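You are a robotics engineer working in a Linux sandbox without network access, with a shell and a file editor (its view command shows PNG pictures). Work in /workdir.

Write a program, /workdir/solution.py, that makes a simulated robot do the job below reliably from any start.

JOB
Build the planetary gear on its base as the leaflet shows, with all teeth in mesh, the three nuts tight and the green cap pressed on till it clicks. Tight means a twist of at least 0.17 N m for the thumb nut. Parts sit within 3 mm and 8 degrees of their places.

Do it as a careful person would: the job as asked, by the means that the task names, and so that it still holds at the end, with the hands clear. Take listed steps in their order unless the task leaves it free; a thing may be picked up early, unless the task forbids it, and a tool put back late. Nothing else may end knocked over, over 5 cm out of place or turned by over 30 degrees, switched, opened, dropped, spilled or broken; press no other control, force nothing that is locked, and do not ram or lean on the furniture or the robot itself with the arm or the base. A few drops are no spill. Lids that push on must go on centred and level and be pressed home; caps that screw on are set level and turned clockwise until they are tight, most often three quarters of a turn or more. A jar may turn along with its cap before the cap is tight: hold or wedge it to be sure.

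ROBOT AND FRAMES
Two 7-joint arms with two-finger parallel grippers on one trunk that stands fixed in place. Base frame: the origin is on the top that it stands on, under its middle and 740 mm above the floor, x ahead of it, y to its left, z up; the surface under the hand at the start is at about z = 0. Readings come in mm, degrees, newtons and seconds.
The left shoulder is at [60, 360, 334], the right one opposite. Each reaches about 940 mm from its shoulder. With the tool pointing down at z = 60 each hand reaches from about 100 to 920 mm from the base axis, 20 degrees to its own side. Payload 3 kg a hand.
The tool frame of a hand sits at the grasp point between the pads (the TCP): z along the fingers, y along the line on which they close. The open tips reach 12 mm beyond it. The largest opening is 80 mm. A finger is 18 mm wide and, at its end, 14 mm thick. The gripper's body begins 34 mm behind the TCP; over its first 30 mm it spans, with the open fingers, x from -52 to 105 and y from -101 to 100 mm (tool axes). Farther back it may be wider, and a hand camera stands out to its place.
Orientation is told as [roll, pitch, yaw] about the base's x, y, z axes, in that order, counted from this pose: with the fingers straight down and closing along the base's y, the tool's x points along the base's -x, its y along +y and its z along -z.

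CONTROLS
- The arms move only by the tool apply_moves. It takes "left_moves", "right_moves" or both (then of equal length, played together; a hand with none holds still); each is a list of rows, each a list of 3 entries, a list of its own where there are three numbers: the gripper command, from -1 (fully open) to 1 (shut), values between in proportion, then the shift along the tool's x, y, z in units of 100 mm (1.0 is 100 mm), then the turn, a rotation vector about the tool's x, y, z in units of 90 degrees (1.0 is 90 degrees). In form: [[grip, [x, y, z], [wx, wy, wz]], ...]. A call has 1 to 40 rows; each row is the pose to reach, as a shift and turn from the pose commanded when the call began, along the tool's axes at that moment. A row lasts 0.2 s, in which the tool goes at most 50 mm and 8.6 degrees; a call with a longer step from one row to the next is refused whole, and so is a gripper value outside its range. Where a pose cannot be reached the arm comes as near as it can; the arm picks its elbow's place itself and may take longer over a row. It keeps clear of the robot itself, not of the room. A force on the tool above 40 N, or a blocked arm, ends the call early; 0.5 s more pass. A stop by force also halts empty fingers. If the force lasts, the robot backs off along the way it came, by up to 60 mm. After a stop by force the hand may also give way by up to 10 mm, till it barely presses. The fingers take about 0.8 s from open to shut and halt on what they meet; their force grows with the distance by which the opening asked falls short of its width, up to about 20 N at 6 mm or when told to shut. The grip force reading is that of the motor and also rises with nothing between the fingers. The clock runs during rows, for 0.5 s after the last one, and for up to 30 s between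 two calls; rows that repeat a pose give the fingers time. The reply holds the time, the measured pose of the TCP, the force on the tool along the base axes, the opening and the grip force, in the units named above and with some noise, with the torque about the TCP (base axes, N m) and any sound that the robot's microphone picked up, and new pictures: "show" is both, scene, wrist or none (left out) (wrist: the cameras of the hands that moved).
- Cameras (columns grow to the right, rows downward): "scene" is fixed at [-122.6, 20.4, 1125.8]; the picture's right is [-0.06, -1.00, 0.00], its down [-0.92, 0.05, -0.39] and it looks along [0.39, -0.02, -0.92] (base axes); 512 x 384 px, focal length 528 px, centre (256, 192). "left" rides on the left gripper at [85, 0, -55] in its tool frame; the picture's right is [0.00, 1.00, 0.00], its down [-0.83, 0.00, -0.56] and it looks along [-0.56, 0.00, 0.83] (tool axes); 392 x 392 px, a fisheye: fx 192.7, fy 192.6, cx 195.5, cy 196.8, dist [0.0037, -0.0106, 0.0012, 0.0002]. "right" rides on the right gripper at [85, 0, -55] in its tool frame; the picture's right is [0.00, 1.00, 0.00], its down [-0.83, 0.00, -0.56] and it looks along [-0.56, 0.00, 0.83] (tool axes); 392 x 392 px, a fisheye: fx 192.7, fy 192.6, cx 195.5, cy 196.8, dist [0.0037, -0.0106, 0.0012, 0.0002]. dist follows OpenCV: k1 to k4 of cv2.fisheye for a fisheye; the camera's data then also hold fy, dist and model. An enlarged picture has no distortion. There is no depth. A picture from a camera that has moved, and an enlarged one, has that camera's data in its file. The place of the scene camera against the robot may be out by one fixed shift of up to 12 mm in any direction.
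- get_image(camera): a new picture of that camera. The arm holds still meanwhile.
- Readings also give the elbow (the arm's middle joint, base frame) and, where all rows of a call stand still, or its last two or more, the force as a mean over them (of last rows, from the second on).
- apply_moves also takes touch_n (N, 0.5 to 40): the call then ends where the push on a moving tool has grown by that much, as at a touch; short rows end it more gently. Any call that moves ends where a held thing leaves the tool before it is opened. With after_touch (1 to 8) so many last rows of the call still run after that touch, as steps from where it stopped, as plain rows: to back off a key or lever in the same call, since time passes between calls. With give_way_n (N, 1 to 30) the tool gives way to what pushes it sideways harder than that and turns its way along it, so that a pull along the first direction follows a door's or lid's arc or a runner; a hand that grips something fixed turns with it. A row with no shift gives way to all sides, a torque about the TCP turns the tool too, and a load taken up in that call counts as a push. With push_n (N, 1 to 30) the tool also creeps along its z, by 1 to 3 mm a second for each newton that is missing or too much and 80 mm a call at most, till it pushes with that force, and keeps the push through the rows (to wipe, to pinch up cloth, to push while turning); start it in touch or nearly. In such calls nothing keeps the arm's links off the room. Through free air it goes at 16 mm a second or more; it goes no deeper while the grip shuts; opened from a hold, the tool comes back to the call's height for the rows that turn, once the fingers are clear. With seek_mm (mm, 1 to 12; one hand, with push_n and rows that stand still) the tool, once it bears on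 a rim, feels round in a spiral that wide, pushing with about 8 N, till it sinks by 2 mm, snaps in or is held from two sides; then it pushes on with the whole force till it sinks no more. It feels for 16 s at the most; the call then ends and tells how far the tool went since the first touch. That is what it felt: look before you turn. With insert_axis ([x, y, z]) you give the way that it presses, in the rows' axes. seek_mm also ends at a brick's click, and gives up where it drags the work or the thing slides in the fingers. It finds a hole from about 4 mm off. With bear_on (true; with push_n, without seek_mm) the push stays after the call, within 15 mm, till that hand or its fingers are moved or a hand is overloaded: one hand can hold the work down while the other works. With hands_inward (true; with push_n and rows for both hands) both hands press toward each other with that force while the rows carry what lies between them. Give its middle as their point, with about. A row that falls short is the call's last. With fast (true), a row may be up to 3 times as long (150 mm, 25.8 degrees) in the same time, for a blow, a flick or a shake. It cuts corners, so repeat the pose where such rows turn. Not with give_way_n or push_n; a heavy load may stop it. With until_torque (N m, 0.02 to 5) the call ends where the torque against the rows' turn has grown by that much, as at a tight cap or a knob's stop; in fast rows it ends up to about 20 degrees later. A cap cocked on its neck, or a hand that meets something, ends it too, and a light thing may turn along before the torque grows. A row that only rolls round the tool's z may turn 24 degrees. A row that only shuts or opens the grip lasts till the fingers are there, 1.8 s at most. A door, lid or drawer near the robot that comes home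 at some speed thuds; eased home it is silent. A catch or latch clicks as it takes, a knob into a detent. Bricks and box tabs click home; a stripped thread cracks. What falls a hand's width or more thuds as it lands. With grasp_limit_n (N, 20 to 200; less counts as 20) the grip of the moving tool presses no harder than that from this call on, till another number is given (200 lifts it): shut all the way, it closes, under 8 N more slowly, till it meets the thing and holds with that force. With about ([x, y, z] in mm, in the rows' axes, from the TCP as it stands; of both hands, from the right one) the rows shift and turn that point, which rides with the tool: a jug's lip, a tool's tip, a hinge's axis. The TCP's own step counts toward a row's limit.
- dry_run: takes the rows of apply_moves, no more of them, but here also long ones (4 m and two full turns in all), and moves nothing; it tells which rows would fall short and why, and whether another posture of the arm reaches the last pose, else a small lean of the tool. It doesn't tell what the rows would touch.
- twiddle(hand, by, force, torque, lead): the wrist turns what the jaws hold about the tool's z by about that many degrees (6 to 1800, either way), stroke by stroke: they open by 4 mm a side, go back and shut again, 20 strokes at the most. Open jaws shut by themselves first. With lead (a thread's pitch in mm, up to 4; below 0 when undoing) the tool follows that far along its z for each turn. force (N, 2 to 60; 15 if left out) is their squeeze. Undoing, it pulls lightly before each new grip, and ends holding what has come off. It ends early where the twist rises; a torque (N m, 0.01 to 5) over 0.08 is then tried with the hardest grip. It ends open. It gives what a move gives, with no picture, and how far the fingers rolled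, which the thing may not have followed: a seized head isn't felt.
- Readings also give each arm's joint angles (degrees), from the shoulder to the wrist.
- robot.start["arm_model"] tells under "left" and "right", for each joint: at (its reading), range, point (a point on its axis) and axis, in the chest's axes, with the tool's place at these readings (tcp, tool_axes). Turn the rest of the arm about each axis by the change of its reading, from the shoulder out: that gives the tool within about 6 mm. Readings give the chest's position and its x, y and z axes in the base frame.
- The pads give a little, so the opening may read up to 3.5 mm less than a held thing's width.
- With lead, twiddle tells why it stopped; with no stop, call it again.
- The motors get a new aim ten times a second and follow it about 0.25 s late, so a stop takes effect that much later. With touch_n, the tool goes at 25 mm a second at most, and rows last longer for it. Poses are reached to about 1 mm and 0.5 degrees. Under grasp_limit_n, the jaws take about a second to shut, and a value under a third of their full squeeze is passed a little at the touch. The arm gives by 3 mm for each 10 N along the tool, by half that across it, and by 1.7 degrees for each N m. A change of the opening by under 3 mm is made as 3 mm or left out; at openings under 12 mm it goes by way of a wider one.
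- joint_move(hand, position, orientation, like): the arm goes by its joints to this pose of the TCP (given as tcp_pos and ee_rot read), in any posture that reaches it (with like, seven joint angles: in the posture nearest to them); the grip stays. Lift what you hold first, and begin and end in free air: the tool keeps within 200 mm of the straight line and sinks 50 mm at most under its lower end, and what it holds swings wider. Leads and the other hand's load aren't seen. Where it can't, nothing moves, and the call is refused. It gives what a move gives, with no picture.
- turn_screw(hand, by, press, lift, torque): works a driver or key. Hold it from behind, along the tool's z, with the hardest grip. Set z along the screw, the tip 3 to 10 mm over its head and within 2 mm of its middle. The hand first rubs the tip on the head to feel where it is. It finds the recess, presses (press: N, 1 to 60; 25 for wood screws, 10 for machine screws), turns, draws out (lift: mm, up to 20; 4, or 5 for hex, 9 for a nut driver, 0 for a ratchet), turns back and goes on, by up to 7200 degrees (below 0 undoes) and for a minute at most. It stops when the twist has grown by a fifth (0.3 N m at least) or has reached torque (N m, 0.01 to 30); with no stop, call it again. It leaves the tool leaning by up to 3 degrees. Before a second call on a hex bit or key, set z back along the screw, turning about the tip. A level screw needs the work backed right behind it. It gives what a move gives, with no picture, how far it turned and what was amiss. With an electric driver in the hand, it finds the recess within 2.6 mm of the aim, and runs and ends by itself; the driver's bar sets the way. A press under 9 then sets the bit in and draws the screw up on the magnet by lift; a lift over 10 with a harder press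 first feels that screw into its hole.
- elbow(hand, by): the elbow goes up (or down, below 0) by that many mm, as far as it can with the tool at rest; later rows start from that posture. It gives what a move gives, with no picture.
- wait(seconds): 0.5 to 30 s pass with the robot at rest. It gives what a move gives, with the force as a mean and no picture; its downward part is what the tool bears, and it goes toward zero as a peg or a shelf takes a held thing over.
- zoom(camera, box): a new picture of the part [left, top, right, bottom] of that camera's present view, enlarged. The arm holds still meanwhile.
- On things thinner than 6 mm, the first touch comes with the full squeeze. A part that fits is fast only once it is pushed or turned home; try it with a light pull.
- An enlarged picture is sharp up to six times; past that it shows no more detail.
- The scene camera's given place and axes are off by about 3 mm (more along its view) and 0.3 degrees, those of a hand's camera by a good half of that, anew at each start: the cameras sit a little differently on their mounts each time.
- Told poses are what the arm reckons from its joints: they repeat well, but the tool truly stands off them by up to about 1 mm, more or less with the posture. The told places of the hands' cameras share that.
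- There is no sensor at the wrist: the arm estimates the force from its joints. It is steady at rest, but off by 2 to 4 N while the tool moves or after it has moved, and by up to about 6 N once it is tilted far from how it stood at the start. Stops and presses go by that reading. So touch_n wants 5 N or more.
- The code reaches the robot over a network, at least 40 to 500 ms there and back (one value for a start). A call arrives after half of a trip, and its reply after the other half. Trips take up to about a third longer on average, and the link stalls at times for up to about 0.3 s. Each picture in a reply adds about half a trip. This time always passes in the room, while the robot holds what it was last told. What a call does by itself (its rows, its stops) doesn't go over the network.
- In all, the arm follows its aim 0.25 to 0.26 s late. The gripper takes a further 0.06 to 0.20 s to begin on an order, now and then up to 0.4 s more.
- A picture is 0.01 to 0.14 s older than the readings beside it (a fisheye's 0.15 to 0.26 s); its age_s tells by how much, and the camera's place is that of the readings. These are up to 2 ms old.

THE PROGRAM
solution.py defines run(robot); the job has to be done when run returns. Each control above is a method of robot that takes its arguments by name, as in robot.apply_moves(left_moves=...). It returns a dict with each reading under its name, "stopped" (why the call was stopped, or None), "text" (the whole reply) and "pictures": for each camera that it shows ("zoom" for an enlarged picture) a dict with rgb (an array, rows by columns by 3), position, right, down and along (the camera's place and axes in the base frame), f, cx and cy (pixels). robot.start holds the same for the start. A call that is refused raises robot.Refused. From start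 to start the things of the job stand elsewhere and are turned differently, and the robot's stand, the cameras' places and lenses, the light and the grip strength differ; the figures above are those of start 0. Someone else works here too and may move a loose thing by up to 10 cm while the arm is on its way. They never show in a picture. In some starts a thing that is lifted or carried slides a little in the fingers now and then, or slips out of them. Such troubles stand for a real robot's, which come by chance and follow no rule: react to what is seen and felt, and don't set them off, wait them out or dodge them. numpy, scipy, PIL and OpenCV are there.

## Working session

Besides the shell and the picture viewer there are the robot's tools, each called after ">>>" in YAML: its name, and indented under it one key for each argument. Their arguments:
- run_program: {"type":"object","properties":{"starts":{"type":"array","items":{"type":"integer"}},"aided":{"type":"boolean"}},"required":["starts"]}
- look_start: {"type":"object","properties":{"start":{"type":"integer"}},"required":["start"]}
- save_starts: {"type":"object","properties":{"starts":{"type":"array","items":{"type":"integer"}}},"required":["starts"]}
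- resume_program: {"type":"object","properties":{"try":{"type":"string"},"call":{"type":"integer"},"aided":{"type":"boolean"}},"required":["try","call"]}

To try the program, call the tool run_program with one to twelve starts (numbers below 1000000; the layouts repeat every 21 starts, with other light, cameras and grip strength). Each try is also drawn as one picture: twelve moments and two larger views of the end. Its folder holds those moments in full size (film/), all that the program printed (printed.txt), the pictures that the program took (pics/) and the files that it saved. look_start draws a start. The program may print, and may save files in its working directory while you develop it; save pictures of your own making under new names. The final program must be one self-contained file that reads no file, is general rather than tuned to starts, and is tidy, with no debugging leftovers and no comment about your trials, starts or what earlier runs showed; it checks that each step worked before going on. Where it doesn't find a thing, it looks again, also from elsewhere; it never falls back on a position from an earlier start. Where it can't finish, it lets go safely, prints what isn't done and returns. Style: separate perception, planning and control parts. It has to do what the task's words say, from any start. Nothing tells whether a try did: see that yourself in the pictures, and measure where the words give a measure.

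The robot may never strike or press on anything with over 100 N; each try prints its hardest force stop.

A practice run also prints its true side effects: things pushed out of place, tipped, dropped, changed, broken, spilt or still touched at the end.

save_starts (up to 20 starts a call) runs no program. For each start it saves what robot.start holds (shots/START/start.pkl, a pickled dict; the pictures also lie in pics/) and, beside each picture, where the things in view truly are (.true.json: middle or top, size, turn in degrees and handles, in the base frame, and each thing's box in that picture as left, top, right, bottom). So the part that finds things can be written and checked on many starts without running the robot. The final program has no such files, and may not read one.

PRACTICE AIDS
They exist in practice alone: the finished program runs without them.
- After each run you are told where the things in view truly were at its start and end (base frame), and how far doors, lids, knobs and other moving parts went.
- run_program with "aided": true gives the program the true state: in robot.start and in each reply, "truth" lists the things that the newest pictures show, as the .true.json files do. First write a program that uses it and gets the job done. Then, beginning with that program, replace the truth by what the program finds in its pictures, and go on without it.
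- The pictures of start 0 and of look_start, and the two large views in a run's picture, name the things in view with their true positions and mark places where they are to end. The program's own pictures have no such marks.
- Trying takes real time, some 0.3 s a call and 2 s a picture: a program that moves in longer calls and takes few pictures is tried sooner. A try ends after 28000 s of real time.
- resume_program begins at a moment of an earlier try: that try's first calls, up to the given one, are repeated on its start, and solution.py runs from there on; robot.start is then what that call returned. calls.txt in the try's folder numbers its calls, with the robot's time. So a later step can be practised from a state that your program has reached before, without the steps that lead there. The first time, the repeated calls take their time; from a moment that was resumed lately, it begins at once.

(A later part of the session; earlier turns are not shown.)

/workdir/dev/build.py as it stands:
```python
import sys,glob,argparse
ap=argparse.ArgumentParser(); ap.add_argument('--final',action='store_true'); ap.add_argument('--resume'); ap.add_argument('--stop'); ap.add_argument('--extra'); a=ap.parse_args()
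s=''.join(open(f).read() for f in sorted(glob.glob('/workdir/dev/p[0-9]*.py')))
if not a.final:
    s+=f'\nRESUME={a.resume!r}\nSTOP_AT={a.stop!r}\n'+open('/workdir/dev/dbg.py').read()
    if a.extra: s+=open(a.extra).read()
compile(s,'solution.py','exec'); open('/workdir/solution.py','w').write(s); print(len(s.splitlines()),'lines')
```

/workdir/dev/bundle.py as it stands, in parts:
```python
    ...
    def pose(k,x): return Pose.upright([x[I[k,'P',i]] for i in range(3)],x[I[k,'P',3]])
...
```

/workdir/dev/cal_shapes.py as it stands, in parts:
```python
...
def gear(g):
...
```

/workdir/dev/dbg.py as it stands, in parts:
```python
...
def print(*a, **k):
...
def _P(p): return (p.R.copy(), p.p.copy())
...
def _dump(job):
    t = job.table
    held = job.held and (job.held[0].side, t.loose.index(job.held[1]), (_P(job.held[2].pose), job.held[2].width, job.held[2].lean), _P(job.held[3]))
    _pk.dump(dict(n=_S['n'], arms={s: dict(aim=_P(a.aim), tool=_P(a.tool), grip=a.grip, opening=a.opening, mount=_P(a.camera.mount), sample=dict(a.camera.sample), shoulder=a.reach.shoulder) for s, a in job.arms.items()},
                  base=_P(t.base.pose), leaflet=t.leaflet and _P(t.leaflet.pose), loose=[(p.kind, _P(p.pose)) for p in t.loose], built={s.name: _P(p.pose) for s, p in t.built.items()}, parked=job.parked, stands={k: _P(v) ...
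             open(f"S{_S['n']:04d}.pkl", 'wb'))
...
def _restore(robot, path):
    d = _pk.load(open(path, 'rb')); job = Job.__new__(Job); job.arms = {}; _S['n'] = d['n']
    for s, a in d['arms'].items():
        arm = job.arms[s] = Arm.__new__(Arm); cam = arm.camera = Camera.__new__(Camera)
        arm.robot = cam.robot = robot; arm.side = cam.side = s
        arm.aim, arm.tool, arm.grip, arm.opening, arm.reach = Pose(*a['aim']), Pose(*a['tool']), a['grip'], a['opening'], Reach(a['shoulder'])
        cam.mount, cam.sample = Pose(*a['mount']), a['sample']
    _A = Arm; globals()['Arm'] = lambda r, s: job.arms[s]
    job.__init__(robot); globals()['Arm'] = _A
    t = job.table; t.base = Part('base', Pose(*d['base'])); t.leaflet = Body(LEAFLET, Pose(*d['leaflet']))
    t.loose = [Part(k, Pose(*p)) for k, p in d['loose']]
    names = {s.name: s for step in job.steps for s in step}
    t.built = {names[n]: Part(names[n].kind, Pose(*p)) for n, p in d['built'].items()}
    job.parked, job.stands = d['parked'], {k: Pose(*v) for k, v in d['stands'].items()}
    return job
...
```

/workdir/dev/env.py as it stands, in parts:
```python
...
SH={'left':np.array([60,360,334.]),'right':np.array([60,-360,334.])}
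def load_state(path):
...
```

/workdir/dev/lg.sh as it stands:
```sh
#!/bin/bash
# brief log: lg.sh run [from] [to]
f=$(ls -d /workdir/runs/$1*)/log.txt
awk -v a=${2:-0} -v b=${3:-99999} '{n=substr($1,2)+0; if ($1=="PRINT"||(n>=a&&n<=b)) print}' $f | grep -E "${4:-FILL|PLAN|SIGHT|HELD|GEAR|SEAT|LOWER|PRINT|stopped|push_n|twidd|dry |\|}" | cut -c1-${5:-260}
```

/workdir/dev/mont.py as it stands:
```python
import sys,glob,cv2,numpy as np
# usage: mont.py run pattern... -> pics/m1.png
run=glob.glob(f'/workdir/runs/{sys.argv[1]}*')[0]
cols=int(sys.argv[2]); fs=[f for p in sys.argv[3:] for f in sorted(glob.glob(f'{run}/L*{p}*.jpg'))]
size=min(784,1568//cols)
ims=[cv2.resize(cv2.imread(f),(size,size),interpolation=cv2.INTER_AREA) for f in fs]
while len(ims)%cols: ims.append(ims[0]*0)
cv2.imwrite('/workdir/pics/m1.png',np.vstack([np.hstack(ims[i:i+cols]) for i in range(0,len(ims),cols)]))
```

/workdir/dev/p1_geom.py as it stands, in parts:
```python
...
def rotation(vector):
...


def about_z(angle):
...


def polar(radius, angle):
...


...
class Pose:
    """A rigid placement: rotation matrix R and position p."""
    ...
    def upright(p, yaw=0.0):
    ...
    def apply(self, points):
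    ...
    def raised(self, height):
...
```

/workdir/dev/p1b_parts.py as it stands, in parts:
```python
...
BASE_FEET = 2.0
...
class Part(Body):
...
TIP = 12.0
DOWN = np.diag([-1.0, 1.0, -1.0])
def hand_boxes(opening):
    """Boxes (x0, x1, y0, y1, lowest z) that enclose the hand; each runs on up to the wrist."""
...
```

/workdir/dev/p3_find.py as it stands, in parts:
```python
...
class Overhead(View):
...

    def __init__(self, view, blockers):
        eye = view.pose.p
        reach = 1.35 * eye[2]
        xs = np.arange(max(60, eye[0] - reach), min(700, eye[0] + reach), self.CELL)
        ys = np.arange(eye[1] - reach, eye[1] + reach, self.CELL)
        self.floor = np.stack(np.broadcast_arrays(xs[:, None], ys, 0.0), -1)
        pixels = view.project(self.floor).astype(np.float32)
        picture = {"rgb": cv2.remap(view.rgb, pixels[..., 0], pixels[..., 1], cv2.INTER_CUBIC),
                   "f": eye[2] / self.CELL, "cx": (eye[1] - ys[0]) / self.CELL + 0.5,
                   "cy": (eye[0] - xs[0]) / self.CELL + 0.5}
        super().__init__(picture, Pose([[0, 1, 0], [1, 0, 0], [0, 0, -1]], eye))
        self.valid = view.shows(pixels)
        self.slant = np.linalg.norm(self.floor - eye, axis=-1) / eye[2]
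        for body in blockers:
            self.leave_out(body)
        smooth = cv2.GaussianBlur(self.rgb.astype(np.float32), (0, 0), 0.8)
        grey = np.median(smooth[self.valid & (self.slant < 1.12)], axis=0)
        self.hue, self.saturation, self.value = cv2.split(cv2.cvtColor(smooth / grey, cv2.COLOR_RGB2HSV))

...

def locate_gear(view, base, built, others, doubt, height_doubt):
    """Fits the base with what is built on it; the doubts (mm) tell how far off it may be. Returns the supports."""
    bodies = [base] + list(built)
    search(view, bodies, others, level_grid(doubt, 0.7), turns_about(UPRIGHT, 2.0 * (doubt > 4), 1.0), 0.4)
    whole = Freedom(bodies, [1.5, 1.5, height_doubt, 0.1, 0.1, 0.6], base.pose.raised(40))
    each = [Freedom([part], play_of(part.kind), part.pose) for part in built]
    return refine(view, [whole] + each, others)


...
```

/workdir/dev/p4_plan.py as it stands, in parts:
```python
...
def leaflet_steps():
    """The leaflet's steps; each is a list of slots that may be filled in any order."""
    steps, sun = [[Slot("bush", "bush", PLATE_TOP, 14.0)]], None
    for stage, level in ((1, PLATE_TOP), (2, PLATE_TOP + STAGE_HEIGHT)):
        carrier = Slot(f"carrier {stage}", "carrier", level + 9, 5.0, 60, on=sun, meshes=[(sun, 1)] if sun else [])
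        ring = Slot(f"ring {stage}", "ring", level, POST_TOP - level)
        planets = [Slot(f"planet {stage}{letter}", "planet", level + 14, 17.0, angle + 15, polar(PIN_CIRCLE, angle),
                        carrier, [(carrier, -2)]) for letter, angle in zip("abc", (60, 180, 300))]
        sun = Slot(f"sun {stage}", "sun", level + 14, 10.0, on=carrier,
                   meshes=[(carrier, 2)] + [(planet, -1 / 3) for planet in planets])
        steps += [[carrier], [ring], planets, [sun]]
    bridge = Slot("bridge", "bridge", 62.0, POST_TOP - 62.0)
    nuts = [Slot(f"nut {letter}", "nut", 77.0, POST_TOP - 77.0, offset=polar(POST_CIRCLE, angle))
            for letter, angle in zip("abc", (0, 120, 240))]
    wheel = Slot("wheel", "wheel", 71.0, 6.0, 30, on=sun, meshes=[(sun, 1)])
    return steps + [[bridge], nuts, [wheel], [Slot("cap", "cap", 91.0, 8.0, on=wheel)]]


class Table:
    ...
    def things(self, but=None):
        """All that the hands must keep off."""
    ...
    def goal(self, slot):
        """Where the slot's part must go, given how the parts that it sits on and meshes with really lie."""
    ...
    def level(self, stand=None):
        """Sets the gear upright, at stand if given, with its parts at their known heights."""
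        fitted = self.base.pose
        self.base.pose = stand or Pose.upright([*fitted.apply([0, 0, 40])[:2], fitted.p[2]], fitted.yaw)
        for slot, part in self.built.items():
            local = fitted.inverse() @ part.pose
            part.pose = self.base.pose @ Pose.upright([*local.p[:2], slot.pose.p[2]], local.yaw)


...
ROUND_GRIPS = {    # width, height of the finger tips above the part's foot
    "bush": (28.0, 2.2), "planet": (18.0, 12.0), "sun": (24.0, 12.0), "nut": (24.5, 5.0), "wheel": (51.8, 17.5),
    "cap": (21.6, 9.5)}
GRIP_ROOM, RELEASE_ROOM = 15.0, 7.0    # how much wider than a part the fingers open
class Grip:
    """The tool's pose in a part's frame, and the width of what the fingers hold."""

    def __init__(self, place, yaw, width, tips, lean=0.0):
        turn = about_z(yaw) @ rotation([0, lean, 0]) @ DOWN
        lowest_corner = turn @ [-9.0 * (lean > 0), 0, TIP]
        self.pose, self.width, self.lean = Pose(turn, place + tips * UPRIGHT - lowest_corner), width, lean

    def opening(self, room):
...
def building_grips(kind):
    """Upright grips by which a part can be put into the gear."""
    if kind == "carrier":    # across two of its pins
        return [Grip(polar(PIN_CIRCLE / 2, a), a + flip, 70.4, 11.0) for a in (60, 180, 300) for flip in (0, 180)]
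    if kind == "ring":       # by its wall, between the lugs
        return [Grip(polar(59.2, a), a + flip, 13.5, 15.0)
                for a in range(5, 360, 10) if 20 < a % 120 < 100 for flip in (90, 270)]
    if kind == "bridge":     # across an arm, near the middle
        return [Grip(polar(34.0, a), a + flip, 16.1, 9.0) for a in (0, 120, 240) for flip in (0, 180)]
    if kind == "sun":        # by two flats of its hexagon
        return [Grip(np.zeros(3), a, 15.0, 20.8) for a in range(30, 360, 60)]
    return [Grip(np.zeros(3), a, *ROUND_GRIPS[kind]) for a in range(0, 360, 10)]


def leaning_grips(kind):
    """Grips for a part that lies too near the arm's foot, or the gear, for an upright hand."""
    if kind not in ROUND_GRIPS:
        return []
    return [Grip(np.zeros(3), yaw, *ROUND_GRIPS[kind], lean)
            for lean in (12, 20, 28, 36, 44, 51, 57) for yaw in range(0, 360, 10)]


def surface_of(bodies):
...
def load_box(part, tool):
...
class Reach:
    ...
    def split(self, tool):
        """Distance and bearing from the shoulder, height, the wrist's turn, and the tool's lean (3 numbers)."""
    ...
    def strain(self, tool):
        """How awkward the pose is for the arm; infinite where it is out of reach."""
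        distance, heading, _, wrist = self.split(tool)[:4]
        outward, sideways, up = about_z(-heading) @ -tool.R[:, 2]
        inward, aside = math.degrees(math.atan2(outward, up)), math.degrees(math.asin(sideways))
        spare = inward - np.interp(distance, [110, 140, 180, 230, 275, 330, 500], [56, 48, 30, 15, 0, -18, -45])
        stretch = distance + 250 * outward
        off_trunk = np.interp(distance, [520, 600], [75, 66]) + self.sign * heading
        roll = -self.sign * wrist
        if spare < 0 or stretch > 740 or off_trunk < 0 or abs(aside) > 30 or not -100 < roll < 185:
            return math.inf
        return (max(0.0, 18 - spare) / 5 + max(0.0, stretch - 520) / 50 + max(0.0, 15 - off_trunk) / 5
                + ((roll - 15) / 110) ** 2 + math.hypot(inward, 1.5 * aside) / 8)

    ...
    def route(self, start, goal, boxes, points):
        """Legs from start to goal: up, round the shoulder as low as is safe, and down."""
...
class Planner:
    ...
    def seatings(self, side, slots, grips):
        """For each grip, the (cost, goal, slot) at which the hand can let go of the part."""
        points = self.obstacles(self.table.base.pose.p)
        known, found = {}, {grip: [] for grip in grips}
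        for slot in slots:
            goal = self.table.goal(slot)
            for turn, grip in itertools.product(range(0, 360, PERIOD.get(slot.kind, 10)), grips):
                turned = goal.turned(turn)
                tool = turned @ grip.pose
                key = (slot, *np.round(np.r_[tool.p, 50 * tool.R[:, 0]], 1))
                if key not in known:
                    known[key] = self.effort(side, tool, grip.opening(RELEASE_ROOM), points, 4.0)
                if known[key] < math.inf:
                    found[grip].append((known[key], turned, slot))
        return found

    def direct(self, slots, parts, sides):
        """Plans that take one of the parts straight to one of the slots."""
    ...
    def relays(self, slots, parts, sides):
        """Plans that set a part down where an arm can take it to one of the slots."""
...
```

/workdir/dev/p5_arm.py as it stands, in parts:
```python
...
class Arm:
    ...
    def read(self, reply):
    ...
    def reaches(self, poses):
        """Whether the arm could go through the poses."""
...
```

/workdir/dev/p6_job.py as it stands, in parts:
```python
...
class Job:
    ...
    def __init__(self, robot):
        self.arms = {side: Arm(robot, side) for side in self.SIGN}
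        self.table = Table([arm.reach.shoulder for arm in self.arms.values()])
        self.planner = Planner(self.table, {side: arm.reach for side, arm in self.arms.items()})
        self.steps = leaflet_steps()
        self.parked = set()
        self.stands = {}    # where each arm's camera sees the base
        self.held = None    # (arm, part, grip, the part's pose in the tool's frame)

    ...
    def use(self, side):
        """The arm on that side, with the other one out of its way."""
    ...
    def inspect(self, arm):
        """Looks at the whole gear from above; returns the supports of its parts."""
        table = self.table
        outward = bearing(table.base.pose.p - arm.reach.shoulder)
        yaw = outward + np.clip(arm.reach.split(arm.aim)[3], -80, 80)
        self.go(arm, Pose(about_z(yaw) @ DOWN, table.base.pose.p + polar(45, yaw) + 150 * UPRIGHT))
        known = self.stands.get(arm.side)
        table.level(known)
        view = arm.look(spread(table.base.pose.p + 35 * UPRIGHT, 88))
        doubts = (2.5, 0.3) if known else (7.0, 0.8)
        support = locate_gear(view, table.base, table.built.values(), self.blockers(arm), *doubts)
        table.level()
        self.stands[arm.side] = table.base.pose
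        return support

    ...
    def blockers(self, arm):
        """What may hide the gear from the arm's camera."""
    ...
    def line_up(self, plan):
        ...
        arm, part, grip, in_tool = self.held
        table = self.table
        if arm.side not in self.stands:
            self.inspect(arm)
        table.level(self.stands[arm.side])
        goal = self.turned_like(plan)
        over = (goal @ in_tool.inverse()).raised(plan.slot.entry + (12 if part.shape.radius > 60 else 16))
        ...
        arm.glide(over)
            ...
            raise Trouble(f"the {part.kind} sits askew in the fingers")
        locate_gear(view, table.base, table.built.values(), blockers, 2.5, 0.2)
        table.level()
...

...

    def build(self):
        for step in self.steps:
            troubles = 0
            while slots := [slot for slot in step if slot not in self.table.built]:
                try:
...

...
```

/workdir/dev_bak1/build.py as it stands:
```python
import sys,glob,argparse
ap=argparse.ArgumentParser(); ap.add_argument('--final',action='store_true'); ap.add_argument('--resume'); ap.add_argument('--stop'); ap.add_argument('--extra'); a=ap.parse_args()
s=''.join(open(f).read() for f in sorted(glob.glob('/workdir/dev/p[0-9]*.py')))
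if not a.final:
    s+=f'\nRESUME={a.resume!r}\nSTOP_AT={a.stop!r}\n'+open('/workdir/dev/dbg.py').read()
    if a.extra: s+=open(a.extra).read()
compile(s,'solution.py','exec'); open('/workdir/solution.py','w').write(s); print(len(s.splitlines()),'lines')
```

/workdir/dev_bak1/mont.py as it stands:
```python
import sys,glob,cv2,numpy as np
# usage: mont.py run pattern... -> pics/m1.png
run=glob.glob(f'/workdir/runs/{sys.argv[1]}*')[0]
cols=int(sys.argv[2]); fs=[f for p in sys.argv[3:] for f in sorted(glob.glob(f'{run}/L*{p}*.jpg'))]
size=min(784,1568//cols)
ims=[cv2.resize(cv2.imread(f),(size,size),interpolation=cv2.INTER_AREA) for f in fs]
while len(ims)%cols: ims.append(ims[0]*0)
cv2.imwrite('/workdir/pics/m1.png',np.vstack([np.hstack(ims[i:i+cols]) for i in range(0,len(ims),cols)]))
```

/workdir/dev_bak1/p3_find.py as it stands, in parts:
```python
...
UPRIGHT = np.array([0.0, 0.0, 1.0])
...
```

```bash
cd /workdir/dev; cat > ed.py <<'EOF'
def sub(f,a,b):
    s=open('/workdir/dev/'+f).read(); assert s.count(a)==1,(f,a,s.count(a)); open('/workdir/dev/'+f,'w').write(s.replace(a,b))
EOF
python3 - <<'EOF'
from ed import sub
sub('p4_plan.py','''"planet", level + 14, 17.0,''','''"planet", level + 14.5, 16.5,''')
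sub('p4_plan.py','''"planet": (18.0, 12.0)''','''"planet": (18.0, 12.3)''')
sub('p4_plan.py','''    def __init__(self, place, yaw, width, tips, lean=0.0):
        turn = about_z(yaw) @ rotation([0, lean, 0]) @ DOWN
        lowest_corner = turn @ [-9.0 * (lean > 0), 0, TIP]
        self.pose, self.width, self.lean = Pose(turn, place + tips * UPRIGHT - lowest_corner), width, lean
''','''    def __init__(self, place, yaw, width, tips, lean=0.0, by_corner=False):
        turn = about_z(yaw) @ rotation([0, lean, 0]) @ DOWN
        tip = turn @ [-9.0 * by_corner, 0, TIP]
        self.pose, self.width, self.lean = Pose(turn, place + tips * UPRIGHT - tip), width, lean
''')
sub('p4_plan.py','''    """Upright grips by which a part can be put into the gear."""''','''    """Grips by which a part can be put into the gear."""''')
sub('p4_plan.py','''        return [Grip(polar(59.2, a), a + flip, 13.5, 15.0)
                for a in range(5, 360, 10) if 20 < a % 120 < 100 for flip in (90, 270)]''','''        return [Grip(polar(59.2, a), a + flip, 13.5, 15.0 - lean / 6, lean)
                for a in range(5, 360, 10) if 20 < a % 120 < 100 for flip in (90, 270) for lean in (0, 10, 20, 30)]''')
sub('p4_plan.py','''*ROUND_GRIPS[kind], lean)''','''*ROUND_GRIPS[kind], lean, by_corner=True)''')
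sub('p4_plan.py','''np.interp(distance, [520, 600], [75, 66])''','''np.interp(distance, [520, 680], [78, 68])''')
sub('p4_plan.py','''grip.opening(RELEASE_ROOM), points, 4.0)''','''grip.opening(RELEASE_ROOM), points, 3.0)''')
sub('p4_plan.py','''        self.base.pose = stand or Pose.upright([*fitted.apply([0, 0, 40])[:2], fitted.p[2]], fitted.yaw)
''','''        self.base.pose = stand or Pose.upright([*fitted.apply([0, 0, 40])[:2], fitted.p[2]], fitted.yaw)
''')
sub('p3_find.py','''def locate_gear(view, base, built, others, doubt, height_doubt):
    """Fits the base with what is built on it; the doubts (mm) tell how far off it may be. Returns the supports."""''','''def locate_gear(view, base, built, others, doubt=2.5):
    """Fits the base with what is built on it; doubt (mm) tells how far off it may be. Returns the supports."""''')
sub('p3_find.py','[1.5, 1.5, height_doubt, 0.1, 0.1, 0.6]','[1.5, 1.5, 0.5, 0.1, 0.1, 0.6]')
sub('p6_job.py','''        self.stands = {}    # where each arm's camera sees the base
''','''        self.stand = None   # the base's pose as last seen from above
''')
sub('p6_job.py','''        known = self.stands.get(arm.side)
        table.level(known)
''','''        table.level(self.stand)
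''')
sub('p6_job.py','''        doubts = (2.5, 0.3) if known else (7.0, 0.8)
        support = locate_gear(view, table.base, table.built.values(), self.blockers(arm), *doubts)
        table.level()
        self.stands[arm.side] = table.base.pose
''','''        support = locate_gear(view, table.base, table.built.values(), self.blockers(arm), 2.5 if self.stand else 7.0)
        table.level()
        self.stand = table.base.pose.raised(BASE_FEET - table.base.pose.p[2])
''')
sub('p6_job.py','''        if arm.side not in self.stands:
            self.inspect(arm)
        table.level(self.stands[arm.side])
''','''        table.level(self.stand)
''')
sub('p6_job.py','blockers, 2.5, 0.2)','blockers)')
sub('p6_job.py','''    def build(self):
        for step in self.steps:''','''    def build(self):
        if not self.stand:
            self.inspect(self.use("left" if self.table.base.pose.p[1] > -30 else "right"))
        for step in self.steps:''')
sub('dbg.py',"stands={k: _P(v) for k, v in job.stands.items()}","stands={'a': _P(job.stand)}")
sub('dbg.py',"job.parked, job.stands = d['parked'], {k: Pose(*v) for k, v in d['stands'].items()}","job.parked, job.stand = d['parked'], Pose(*list(d['stands'].values())[0]); job.stand.p[2] = 2.0")
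EOF
cat > t_state.py <<'EOF'
exec(open('/workdir/dev/env.py').read())
for path in sys.argv[1:]:
    T,P,N,steps=load_state(path); print(path)
    for step in steps:
        for k in range(8):
            slots=[x for x in step if x not in T.built]
            if not slots: break
            parts=[p for p in T.loose if p.kind==slots[0].kind]
            t0=time.time()
            plans=P.direct(slots,parts,SH) or P.relays(slots,parts,SH)
            if not plans:
                print('NO PLAN',[x.name for x in slots],[p.pose.p for p in parts])
                for x in slots: T.built[x]=Part(x.kind,T.goal(x))
                break
            p=plans[0]; R=P.reaches[p.side]
            legs=R.route(p.grasp,p.release.raised(25 if p.slot else 0),np.vstack([hand_boxes(p.grip.width),load_box(p.part,p.grasp)]),surface_of(T.things(p.part)))
            print(p.slot.name if p.slot else '  relay',p.side,len(plans),round(p.cost,1),'lean',p.grip.lean,R.split(p.grasp)[:4].round(),R.split(p.release)[:4].round(),'z',[round(q.p[2]) for q in legs[1][::3]],round(time.time()-t0,1))
            p.part.pose=p.goal
            if p.slot: T.loose.remove(p.part); T.built[p.slot]=p.part
EOF
python3 t_state.py ../runs/012_start9/S0229.pkl ../runs/012_start1/S0126.pkl ../runs/012_start0/S0006.pkl
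```

```text
../runs/012_start9/S0229.pkl
ring 2 right 4 12.4 lean 0 [590.  72.  27.  13.] [514.  56.  68.   9.] z [138, 138, 138, 138] 0.9
  relay right 71 9.7 lean 44 [192.  29.  27.   1.] [324.  36.  27.   1.] z [63, 63, 63] 1.8
planet 2c right 171 5.3 lean 0.0 [322.  36.  24.  21.] [487.  59.  79.  13.] z [45, 55, 74, 116, 116] 0.4
  relay right 47 14.2 lean 51 [133.  42.  27.   3.] [323.  41.  27.   3.] z [63, 63, 63, 63] 1.3
planet 2a right 174 6.0 lean 0.0 [319.  41.  24.  23.] [543.  62.  79.  10.] z [44, 51, 111, 118, 118] 0.4
  relay left 24 14.2 lean 51 [130.  28.  27.  -3.] [331.  12.  27.  -3.] z [63, 63, 63, 63] 0.6
planet 2b left 87 5.1 lean 0.0 [328.  12.  24. -43.] [335. -53.  79.  15.] z [45, 73, 73, 73, 107, 116, 116] 0.2
  relay right 24 8.3 lean 28 [225.  -9.  27.   4.] [319.   5.  27.   4.] z [63, 63] 0.3
sun 2 right 15 4.8 lean 0.0 [321.   5.  33.  24.] [508.  62.  87.  15.] z [68, 68, 68, 73, 83, 94, 126, 125] 0.1
bridge right 16 5.5 lean 0.0 [408.  13.  21.  47.] [474.  63.  87.  -3.] z [34, 60, 100, 100, 108, 126, 127] 0.1
nut a left 339 3.3 lean 0.0 [389. -14.  17. -26.] [410. -41.  98.   1.] z [43, 75, 98, 135] 0.6
nut c right 168 3.4 lean 0.0 [343. -10.  17.  50.] [434.  63.  98. -13.] z [42, 43, 52, 65, 79, 92, 105, 134] 0.3
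nut b left 84 6.4 lean 0.0 [359.  28.  17. -48.] [285. -46.  98.  16.] z [42, 42, 57, 72, 87, 102, 134] 0.2
  relay left 24 6.4 lean 20 [258.  -2.  32.  -3.] [317.  -5.  32.  -3.] z [68, 68] 0.6
wheel left 87 3.4 lean 0.0 [321.  -5.  30. -33.] [359. -49. 104.  16.] z [58, 65, 94, 137, 139] 0.3
cap left 84 5.6 lean 0.0 [477.  27.  22. -47.] [359. -49. 116.  19.] z [42, 44, 57, 70, 84, 97, 110, 135, 145] 0.2
../runs/012_start1/S0126.pkl
  relay left 95 6.6 lean 20 [255.  -7.  27.  -3.] [317.   5.  27.  -3.] z [59, 59] 2.1
planet 1b left 87 5.5 lean 0.0 [321.   5.  24. -33.] [420. -62.  53.   7.] z [45, 70, 70, 70, 70, 82, 91, 92] 0.2
sun 1 right 42 3.8 lean 0.0 [333. -12.  33.  12.] [421.  56.  61. -26.] z [54, 68, 68, 76, 76, 76, 99, 100] 0.1
carrier 2 right 25 2.7 lean 0.0 [377.  26.  23.   4.] [403.  56.  72.   4.] z [60, 84, 138, 138] 0.1
ring 2 left 13 9.7 lean 10 [294. -47.  25. -28.] [451. -50.  65. -15.] z [160, 159, 159] 0.8
  relay right 76 6.9 lean 28 [243. -20.  27.   5.] [330. -16.  27.   5.] z [63, 63] 2.6
planet 2c right 87 4.9 lean 0.0 [332. -16.  24.  35.] [407.  52.  78.  -6.] z [44, 59, 59, 64, 75, 85, 108, 116] 0.3
  relay right 51 13.1 lean 51 [148.  -6.  27.  -4.] [331. -12.  27.  -4.] z [63, 63, 63, 63] 2.3
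planet 2a right 84 5.1 lean 0.0 [328. -12.  24.  36.] [457.  56.  78. -11.] z [44, 58, 58, 61, 70, 80, 134, 134] 0.3
  relay left 25 15.1 lean 57 [129. -27.  26.   2.] [325.   2.  26.   2.] z [58, 78, 102, 86] 1.9
planet 2b left 84 5.5 lean 0.0 [320.   2.  24. -48.] [420. -62.  78.  17.] z [68, 68, 68, 68, 77, 116, 116] 0.2
sun 2 left 30 4.3 lean 0.0 [328. -12.  33. -48.] [439. -58.  86. -32.] z [53, 56, 70, 84, 126, 123] 0.1
bridge right 12 5.6 lean 0.0 [415.  -0.  21.  50.] [387.  56.  86.   4.] z [49, 87, 120, 120, 124, 125, 127] 0.1
nut a left 192 3.4 lean 0.0 [435.   7.  17. -47.] [482. -50.  97.  10.] z [42, 43, 69, 69, 81, 94, 108, 133] 0.7
nut c right 108 3.4 lean 0.0 [444. -13.  17.  43.] [347.  55.  97. -15.] z [42, 43, 52, 65, 78, 91, 104, 133] 0.6
nut b left 21 4.0 lean 0.0 [411. -39.  17. -51.] [364. -57.  97. -33.] z [72, 107, 130] 0.7
wheel left 42 2.9 lean 0.0 [497.  -9.  30. -31.] [439. -58. 103.  28.] z [119, 140, 140, 140, 140, 149, 151] 0.3
cap left 84 5.6 lean 0.0 [397.  18.  22. -48.] [439. -58. 115.  18.] z [42, 43, 57, 70, 83, 96, 109, 123, 144] 0.2
../runs/012_start0/S0006.pkl
bush left 9 6.3 lean 0.0 [475. -14.  14. -76.] [436. -57.  28. -63.] z [168, 141, 119, 119, 119, 119] 0.4
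carrier 1 left 16 3.7 lean 0.0 [340. -25.  23. -45.] [418. -57.  46.  -3.] z [47, 71, 99, 135] 0.1
ring 1 left 10 10.6 lean 0 [553. -67.  27. -28.] [487. -54.  41. -61.] z [137, 136, 136] 0.7
  relay right 130 6.8 lean 28 [245.  19.  27.   1.] [326.  24.  27.   1.] z [63, 63] 3.3
planet 1c right 174 4.9 lean 0.0 [328.  24.  24.  21.] [409.  52.  53.   3.] z [45, 73, 83, 90] 0.4
  relay left 110 7.9 lean 28 [229. -27.  27.   2.] [324. -31.  27.   2.] z [63, 63] 2.8
planet 1a left 168 5.0 lean 0.0 [326. -31.  24. -28.] [421. -53.  53.  -2.] z [44, 72, 90] 0.3
  relay left 85 11.1 lean 51 [173. -35.  27.   5.] [330. -31.  27.   5.] z [63, 63, 83] 2.5
planet 1b left 171 5.1 lean 0.0 [326. -31.  24. -15.] [418. -62.  53.  -3.] z [45, 74, 120, 132] 0.3
sun 1 left 30 4.2 lean 0.0 [386. -10.  33. -35.] [436. -57.  61.  27.] z [53, 53, 58, 68, 100, 100] 0.1
carrier 2 right 15 3.4 lean 0.0 [452.  31.  23. -53.] [434.  54.  71. -54.] z [63, 136, 137, 137] 0.1
ring 2 left 8 10.0 lean 0 [289. -60.  27.  10.] [448. -50.  66. -15.] z [136, 137, 137, 137] 0.8
  relay right 63 11.1 lean 51 [172.  29.  27.  -4.] [333.  32.  27.  -4.] z [63, 63, 67] 2.5
planet 2c right 168 4.8 lean 0.0 [329.  32.  24.  26.] [409.  52.  78.   3.] z [74, 108, 114] 0.4
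  relay left 43 12.1 lean 44 [164.   7.  27.  -2.] [325.  -8.  27.  -2.] z [63, 63, 63] 1.4
planet 2a left 87 5.3 lean 0.0 [323.  -8.  24. -32.] [421. -53.  78.  -2.] z [45, 49, 64, 78, 109, 115] 0.2
  relay right 21 15.4 lean 57 [122.  -7.  26.  -3.] [331. -23.  26.  -3.] z [58, 58, 58, 58] 0.8
planet 2b right 84 5.3 lean 0.0 [326. -23.  24.  37.] [405.  61.  78. -16.] z [59, 60, 60, 60, 68, 78, 107, 117, 116] 0.2
sun 2 right 15 4.3 lean 0.0 [410. -16.  33.   1.] [424.  56.  86. -26.] z [53, 69, 69, 69, 75, 84, 93, 123, 125] 0.1
bridge right 12 5.6 lean 0.0 [353.  -2.  21.  62.] [390.  56.  85.   4.] z [34, 44, 58, 97, 107, 125, 125] 0.1
nut a right 237 3.4 lean 0.0 [521.  -6.  17.  46.] [469.  49.  96.  -9.] z [42, 43, 124, 132, 132, 132, 132, 133] 0.7
nut b left 153 3.4 lean 0.0 [336.  14.  17. -44.] [362. -57.  96.  17.] z [43, 58, 58, 71, 86, 101, 132] 0.4
nut c left 66 4.5 lean 0.0 [457. -37.  17.  37.] [475. -65.  96.  15.] z [73, 133, 133, 129, 129] 0.7
wheel left 87 2.9 lean 0.0 [407.   2.  30. -22.] [436. -57. 102.  27.] z [58, 58, 65, 78, 92, 121, 151, 136] 0.2
cap left 87 5.6 lean 0.0 [488.  11.  22. -41.] [436. -57. 114.  17.] z [42, 43, 56, 70, 83, 96, 109, 134, 143] 0.2
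```

```bash
cd /workdir/dev; python3 build.py --resume /workdir/runs/012_start9/S0229.pkl; tail -12 ../runs/012_start9/calls.txt | cut -c1-150
```

```text
1698 lines
220 332.8 s apply_moves
221 333.7 s apply_moves
222 333.8 s zoom
223 336.5 s apply_moves
224 337.7 s apply_moves
225 339.6 s apply_moves
226 340.6 s apply_moves
227 342.0 s apply_moves
228 344.2 s apply_moves
229 344.4 s zoom
230 347.4 s apply_moves
231 352.4 s apply_moves
```

>>> resume_program:
  try: "012_start9"
  call: 229

```text
start 9: the program ran to its end; ended at 495 s after 101 calls; force stops 0; side effects: none; picture: runs/013_start9/film.png
truly, at the start (base frame, mm): bronze bush middle [459.0, 362.0, 5.0], turned -98.0 degrees; planet carrier middle [356.0, 237.0, 11.0], turned -86.0 degrees; ring gear middle [195.0, 208.0, 13.0], turned -69.0 degrees; planet gear middle [161.0, 425.0, 9.0], turned -124.0 degrees; planet gear middle [360.0, 469.0, 9.0], turned -115.0 degrees; planet gear middle [279.0, 427.0, 9.0], turned -99.0 degrees; sun gear middle [404.0, 351.0, 12.0], turned -96.0 degrees; planet carrier middle [431.0, -86.0, 11.0], turned -74.0 degrees; ring gear middle [178.0, -138.0, 13.0], turned -83.0 degrees; planet gear middle [219.0, -270.0, 9.0], turned -76.0 degrees; planet gear middle [292.0, -320.0, 9.0], turned -113.0 degrees; sun gear middle [283.0, -396.0, 12.0], turned -107.0 degrees; top bridge middle [492.0, -237.0, 8.0], turned -90.0 degrees; white handwheel middle [322.0, 350.0, 14.0], turned -86.0 degrees; thumb nut middle [436.0, 267.0, 7.0], turned -117.0 degrees; thumb nut middle [376.0, 527.0, 7.0], turned -94.0 degrees
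truly, at the end (base frame, mm): bronze bush middle [295.0, 90.0, 19.0], turned -98.0 degrees; planet carrier middle [287.0, 91.0, 59.0], turned -95.0 degrees; ring gear middle [304.0, 90.0, 52.0], turned -90.0 degrees; planet gear middle [222.0, 487.0, 9.0], turned -115.0 degrees; planet gear middle [314.0, 121.0, 38.0], turned -133.0 degrees; planet gear middle [259.0, 91.0, 38.0], turned -104.0 degrees; sun gear middle [296.0, 90.0, 41.0], turned -94.0 degrees; planet carrier middle [286.0, 90.0, 34.0], turned -92.0 degrees; ring gear middle [290.0, 82.0, 27.0], turned 150.0 degrees; planet gear middle [316.0, 120.0, 63.0], turned -96.0 degrees; planet gear middle [311.0, 58.0, 63.0], turned -66.0 degrees; planet gear middle [312.0, 58.0, 38.0], turned 15.0 degrees; sun gear middle [283.0, -396.0, 12.0], turned -107.0 degrees; top bridge middle [492.0, -237.0, 8.0], turned -90.0 degrees; white handwheel middle [322.0, 350.0, 14.0], turned -86.0 degrees; thumb nut middle [436.0, 267.0, 7.0], turned -117.0 degrees
[330 495] the planet is not where it was
[330 495] Traceback (most recent call last):
  File "solution.py", line 1695, in run
    else: job.build(); job.withdraw()
          ~~~~~~~~~^^
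  File "solution.py", line 1531, in build
    self.fill(slots)
    ~~~~~~~~~^^^^^^^
  File "solution.py", line 1605, in <lambda>
    setattr(cls, name, lambda *a, **k: g(f, *a, **k))
                                       ~^^^^^^^^^^^^
  File "solution.py", line 1668, in _
    f(self, slots)
    ~^^^^^^^^^^^^^
  File "solution.py", line 1495, in fill
    plan = self.fetch(slots)
  File "solution.py", line 1380, in fetch
    self.sight(arm, plan)
    ~~~~~~~~~~^^^^^^^^^^^
  File "solution.py", line 1318, in sight
    raise Trouble(f"the {part.kind} is not where it was")
<run_path>.Trouble: the planet is not where it was
```

```bash
cd /workdir; dev/lg.sh 013_start9; ls runs/013_start9 | grep jpg | tr '\n' ' '
```

```text
[229 0] === FILL ['ring 2']
[233 352] PLAN ring 2 right cost 12.4 lean 0 [246.16 200.    27.  ] [590.  72.  27.  13.] -> [348.8   65.44  67.58] [514.  56.  68.   9.]
[235 359] SIGHT ring support 0.79 [187.6  205.44   0.  ] yaw 20.7 tilt 0.0 moved [0.42 0.28 0.  ]
[237 359] PLAN ring 2 right cost 13.4 lean 0 [246.63 201.01  27.  ] [591.  72.  27.  14.] -> [348.8   65.44  67.58] [514.  56.  68.   9.]
[244 372]    HELD ring 0.72  shift [-0.04 -0.26 -0.17] turn [-0.07 -0.32  0.37]
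[244 372] GEAR cpu 0.3 base 0.64 [295.59  90.04   3.54] yaw 0.07 tilt 0.24 moved [ 0.44 -0.42  1.54]
[244 372]        ring 1 0.67 (0.4,-0.8) -0.4 | p1a 0.41 (0.9,-0.3) 1.6 | p1c 0.75 (-0.3,-1.6) 1.2 | sun 1 0.33 (1.3,-1.3) -2.2 | carrier 2 0.65 (1.2,-0.9) -4.0
[244 372] SEAT [348.9   65.61  67.25] [-0.27  0.32 65.63]
[248 380] LOWER short 0.15 off [0.2  0.29 0.15]
[252 385] GEAR cpu 0.4 base 0.47 [295.49  90.25   2.88] yaw 0.11 tilt 0.26 moved [ 0.35 -0.22  0.88]
[252 385]        carrier 1 0.50 (-0.4,-0.5) -1.3 | ring 1 0.60 (-0.1,-0.3) -0.3 | p1a 0.72 (0.9,-0.8) 2.4 | p1c 0.71 (-0.8,-0.9) 0.3 | p1b 0.70 (0.0,0.3) 1.2 | sun 1 0.57 (1.0,-0.9) -4.4 | carrier 2 0.79 (0.9,-0.6) -4.0 | ring 2 0.73 (0.5,0.4) -0.0
[252 385] === FILL ['planet 2a', 'planet 2b', 'planet 2c']
[254 385] PLAN relay planet right cost 9.7 lean 44 [ 228.22 -267.4    27.18] [192.  29.  27.   1.] -> [ 321.48 -168.8    27.18] [324.  36.  27.   1.]
[256 392] SIGHT planet support 0.95 [ 219.31 -269.9     0.  ] yaw -16.0 tilt 0.0 moved [-7.3  -1.57  0.  ]
[258 392] PLAN relay planet right cost 10.2 lean 44 [ 220.85 -268.86   27.18] [185.  30.  27.   4.] -> [ 321.41 -168.72   27.18] [324.  36.  27.   4.]
[264 404]   apply r 6 {'touch_n': 6.0} [321.4, -168.2, 27.9] [-0.5, 44.1, 40.3] F [0.4, -1.9, -0.4] T [-0.04, 0.02, 0.14] o 15.9 q7 -6.7 stopped in row 6 (right hand): the force on the tool changed by as muc 
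[266 408] === FILL ['planet 2a', 'planet 2b', 'planet 2c']
[268 408] PLAN planet 2c right cost 5.3 lean 0.0 [ 320.   -169.93   24.3 ] [322.  36.  24.  24.] -> [312.26  57.13  78.68] [488.  59.  79.   2.]
[271 412] SIGHT planet support 0.93 [ 319.36 -169.79    0.  ] yaw -9.5 tilt 0.0 moved [-0.64  0.15  0.  ]
[273 412] PLAN planet 2c right cost 5.3 lean 0.0 [ 319.36 -169.79   24.3 ] [322.  36.  24.  24.] -> [312.26  57.13  78.68] [488.  59.  79.   2.]
[280 423]    HELD planet 0.93  shift [ 0.27 -0.11 -0.34] turn [ 0.07 -0.09  0.11]
[280 423] GEAR cpu 0.3 base 0.00 [295.15  89.45   3.65] yaw 0.04 tilt 0.14 moved [-0.38 -0.62  1.65]
[280 423]        bush 0.93 (0.5,-0.5) 0.0 | carrier 1 0.86 (-0.1,-0.6) -2.0 | ring 1 0.92 (-0.2,-0.4) -0.4 | p1a 0.74 (1.2,-0.8) 2.5 | p1c 0.86 (-0.7,-0.9) 0.5 | p1b 1.00 (0.1,0.2) 1.6 | sun 1 0.83 (1.1,-0.5) -4.0 | carrier 2 0.88 (0.9,-0.6) -4.4 | ring 2 0.79
[280 423] SEAT [311.6   56.72  79.11] [ 0.07 -0.01 62.27]
[284 429] LOWER short 2.49 off [0.4  0.28 2.49]
[288 434] GEAR cpu 0.5 base 0.53 [295.2   90.29   2.69] yaw -0.03 tilt 0.25 moved [-0.33  0.22  0.69]
[288 434]        carrier 1 0.58 (-0.1,-0.6) -0.8 | ring 1 0.62 (0.2,-0.2) -0.2 | p1a 0.66 (1.1,-0.7) 2.4 | p1c 0.73 (-0.3,-0.9) -0.2 | p1b 0.72 (0.3,0.3) 1.2 | sun 1 0.55 (1.3,-0.2) -4.1 | carrier 2 0.79 (1.1,-0.2) -5.1 | ring 2 0.72 (0.5,-0.9) 0.1 | p2c 0.80 
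[288 434] === FILL ['planet 2a', 'planet 2b']
[290 434] PLAN relay planet right cost 14.2 lean 51 [ 159.22 -270.8    26.85] [133.  42.  27.   3.] -> [ 302.62 -147.3    26.85] [323.  41.  27.   3.]
[292 440] SIGHT planet support 0.95 [ 153.91 -267.73    0.  ] yaw 11.0 tilt 0.0 moved [-2.72  5.66  0.  ]
[294 440] PLAN relay planet right cost 14.3 lean 51 [ 156.67 -265.32   26.85] [135.  44.  27.  -3.] -> [ 323.18 -188.05   26.85] [314.  33.  27.  -3.]
[302 456] === FILL ['planet 2a', 'planet 2b']
[304 456] PLAN planet 2a right cost 6.6 lean 0.0 [ 320.   -189.86   24.3 ] [311.  33.  24.  36.] -> [317.1  119.32  78.49] [544.  62.  78.   1.]
[307 460] SIGHT planet support 0.96 [ 320.04 -189.99    0.  ] yaw 0.0 tilt 0.0 moved [ 0.04 -0.13  0.  ]
[309 460] PLAN planet 2a right cost 6.6 lean 0.0 [ 320.04 -189.99   24.3 ] [311.  33.  24.  37.] -> [317.1  119.32  78.49] [544.  62.  78.   1.]
[316 472]    HELD planet 0.93  shift [ 0.56 -0.   -0.49] turn [-0.06  0.03 -0.29]
[316 472] GEAR cpu 0.3 base 0.81 [295.22  89.47   2.9 ] yaw -0.10 tilt 0.29 moved [-0.08 -0.67  0.9 ]
[316 472]        ring 1 0.73 (0.1,0.2) -0.1 | p1a 0.88 (1.2,-0.2) 2.4 | sun 1 1.00 (1.3,0.7) -6.1 | carrier 2 0.96 (1.1,0.2) -5.3 | ring 2 0.76 (0.4,-0.4) 0.1
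[316 472] SEAT [317.36 119.71  78.71] [-0.06  0.07 63.01]
[320 478] LOWER short 0.19 off [-0.56  0.39  0.19]
[324 482] GEAR cpu 0.5 base 0.52 [295.23  90.16   2.85] yaw -0.22 tilt 0.21 moved [-0.06  0.02  0.85]
[324 482]        carrier 1 0.62 (-0.4,-0.4) -0.8 | ring 1 0.60 (0.3,-0.3) -0.1 | p1a 0.61 (1.1,-0.7) 2.7 | p1c 0.66 (-0.3,-1.1) -0.5 | p1b 0.65 (0.4,0.2) 1.4 | sun 1 0.53 (1.5,-0.0) -4.5 | carrier 2 0.77 (1.2,-0.2) -4.4 | ring 2 0.70 (1.1,-0.4) 0.1 | p2c 0.78 
[324 482] === FILL ['planet 2b']
[328 492] PLAN relay planet left cost 14.2 lean 51 [174.7  421.6   26.85] [130.  28.  27.  -3.] -> [383.62 430.59  26.85] [331.  12.  27.  -3.]
[330 495] SIGHT planet support 0.00 [182.42 427.11   0.  ] yaw 15.0 tilt 0.0 moved [11.04  7.06  0.  ]
PRINT the planet is not where it was
PRINT Traceback (most recent call last):
L0235_sight_ring.jpg L0244_held_ring.jpg L0252_check.jpg L0256_sight_planet.jpg L0271_sight_planet.jpg L0280_held_planet.jpg L0288_check.jpg L0292_sight_planet.jpg L0307_sight_planet.jpg L0316_held_planet.jpg L0324_check.jpg L0330_sight_planet.jpg 
```

```bash
cd /workdir; dev/lg.sh 013_start9 278 287 apply; dev/lg.sh 013_start9 317 322 apply; head -3 runs/013_start9/calls.txt; tail -3 runs/013_start9/calls.txt; ls runs/013_start9/S*; python3 dev/mont.py 013_start9 3 0244 0256 0280 0292 0324 0330
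```

```text
[278 422]   apply r 12  [311.9, 57.0, 114.7] [-0.2, 0.0, 61.3] F [-0.8, -0.7, -0.1] T [-0.11, -0.07, 0.08] o 16.9 q7 -5.1  
[279 423]   apply r 1  [312.0, 57.1, 109.6] [-0.2, 0.0, 61.3] F [-1.2, -0.3, 0.3] T [-0.12, -0.11, 0.1] o 16.9 q7 -5.3  
[281 425]   apply r 2  [311.7, 56.9, 101.3] [-0.2, 0.1, 62.2] F [-1.2, -1.0, -0.6] T [-0.13, -0.07, 0.22] o 16.9 q7 -6.4  
[282 426]   apply r 2  [311.6, 56.9, 97.2] [0.3, -0.2, 62.3] F [-1.0, -0.8, -0.7] T [-0.09, 0.01, 0.24] o 16.9 q7 -7.4  
[283 428]   apply r 6 {'touch_n': 5.0} [311.4, 56.8, 90.5] [0.3, -0.1, 62.3] F [-0.7, -1.1, -0.4] T [-0.03, 0.06, 0.2] o 16.9 q7 -7.6  
[284 429]   apply r 3 {'touch_n': 8.0} [312.0, 57.0, 81.6] [0.3, -0.3, 62.2] F [-0.1, -1.2, 4.2] T [0.07, 0.01, 0.1] o 16.9 q7 -8.0  
[285 430]   apply r 1  [312.1, 57.0, 81.6] [0.3, -0.4, 62.2] F [-0.9, -1.5, 0.0] T [0.01, 0.04, 0.07] o 25.0 q7 -8.0  
[286 432]   apply r 4  [311.4, 56.7, 107.8] [0.1, 0.3, 62.2] F [-0.3, -0.9, -0.8] T [-0.06, 0.07, 0.01] o 25.0 q7 -6.4  
[287 434]   apply r 8  [312.9, 131.0, 153.3] [0.1, 0.3, 65.6] F [-0.4, -1.5, -0.2] T [-0.01, -0.07, 0.11] o 25.0 q7 -4.6  
[317 473]   apply r 2  [317.5, 119.7, 101.4] [-0.2, 0.1, 63.1] F [-0.3, -0.8, -0.2] T [-0.2, 0.05, 0.14] o 15.9 q7 -6.9  
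[318 475]   apply r 3  [317.3, 119.7, 97.6] [-0.2, 0.1, 63.1] F [-0.1, -0.5, 0.0] T [-0.17, 0.1, 0.08] o 15.9 q7 -7.0  
[319 476]   apply r 6 {'touch_n': 5.0} [317.1, 119.5, 90.0] [-0.2, 0.1, 63.1] F [-0.1, -0.6, -0.1] T [-0.07, 0.11, -0.06] o 15.9 q7 -7.2  
[320 478]   apply r 3 {'touch_n': 8.0} [316.8, 120.1, 78.9] [-0.2, 0.2, 63.1] F [-1.7, -0.4, 0.8] T [0.0, 0.0, 0.06] o 15.9 q7 -7.5  
[321 479]   apply r 1  [316.9, 120.0, 78.9] [0.2, -0.1, 63.1] F [-1.1, -0.6, 0.2] T [0.01, -0.12, 0.04] o 25.0 q7 -8.2  
[322 480]   apply r 4  [317.2, 119.5, 107.4] [0.3, -0.1, 63.1] F [-0.5, -0.3, -1.2] T [-0.08, -0.02, 0.02] o 25.0 q7 -7.0  
1 2.2 s apply_moves
2 5.2 s apply_moves
3 6.0 s apply_moves
328 491.8 s dry_run
329 495.2 s apply_moves
330 495.4 s zoom
runs/013_start9/S0229.pkl
runs/013_start9/S0252.pkl
runs/013_start9/S0266.pkl
runs/013_start9/S0288.pkl
runs/013_start9/S0302.pkl
runs/013_start9/S0324.pkl
```

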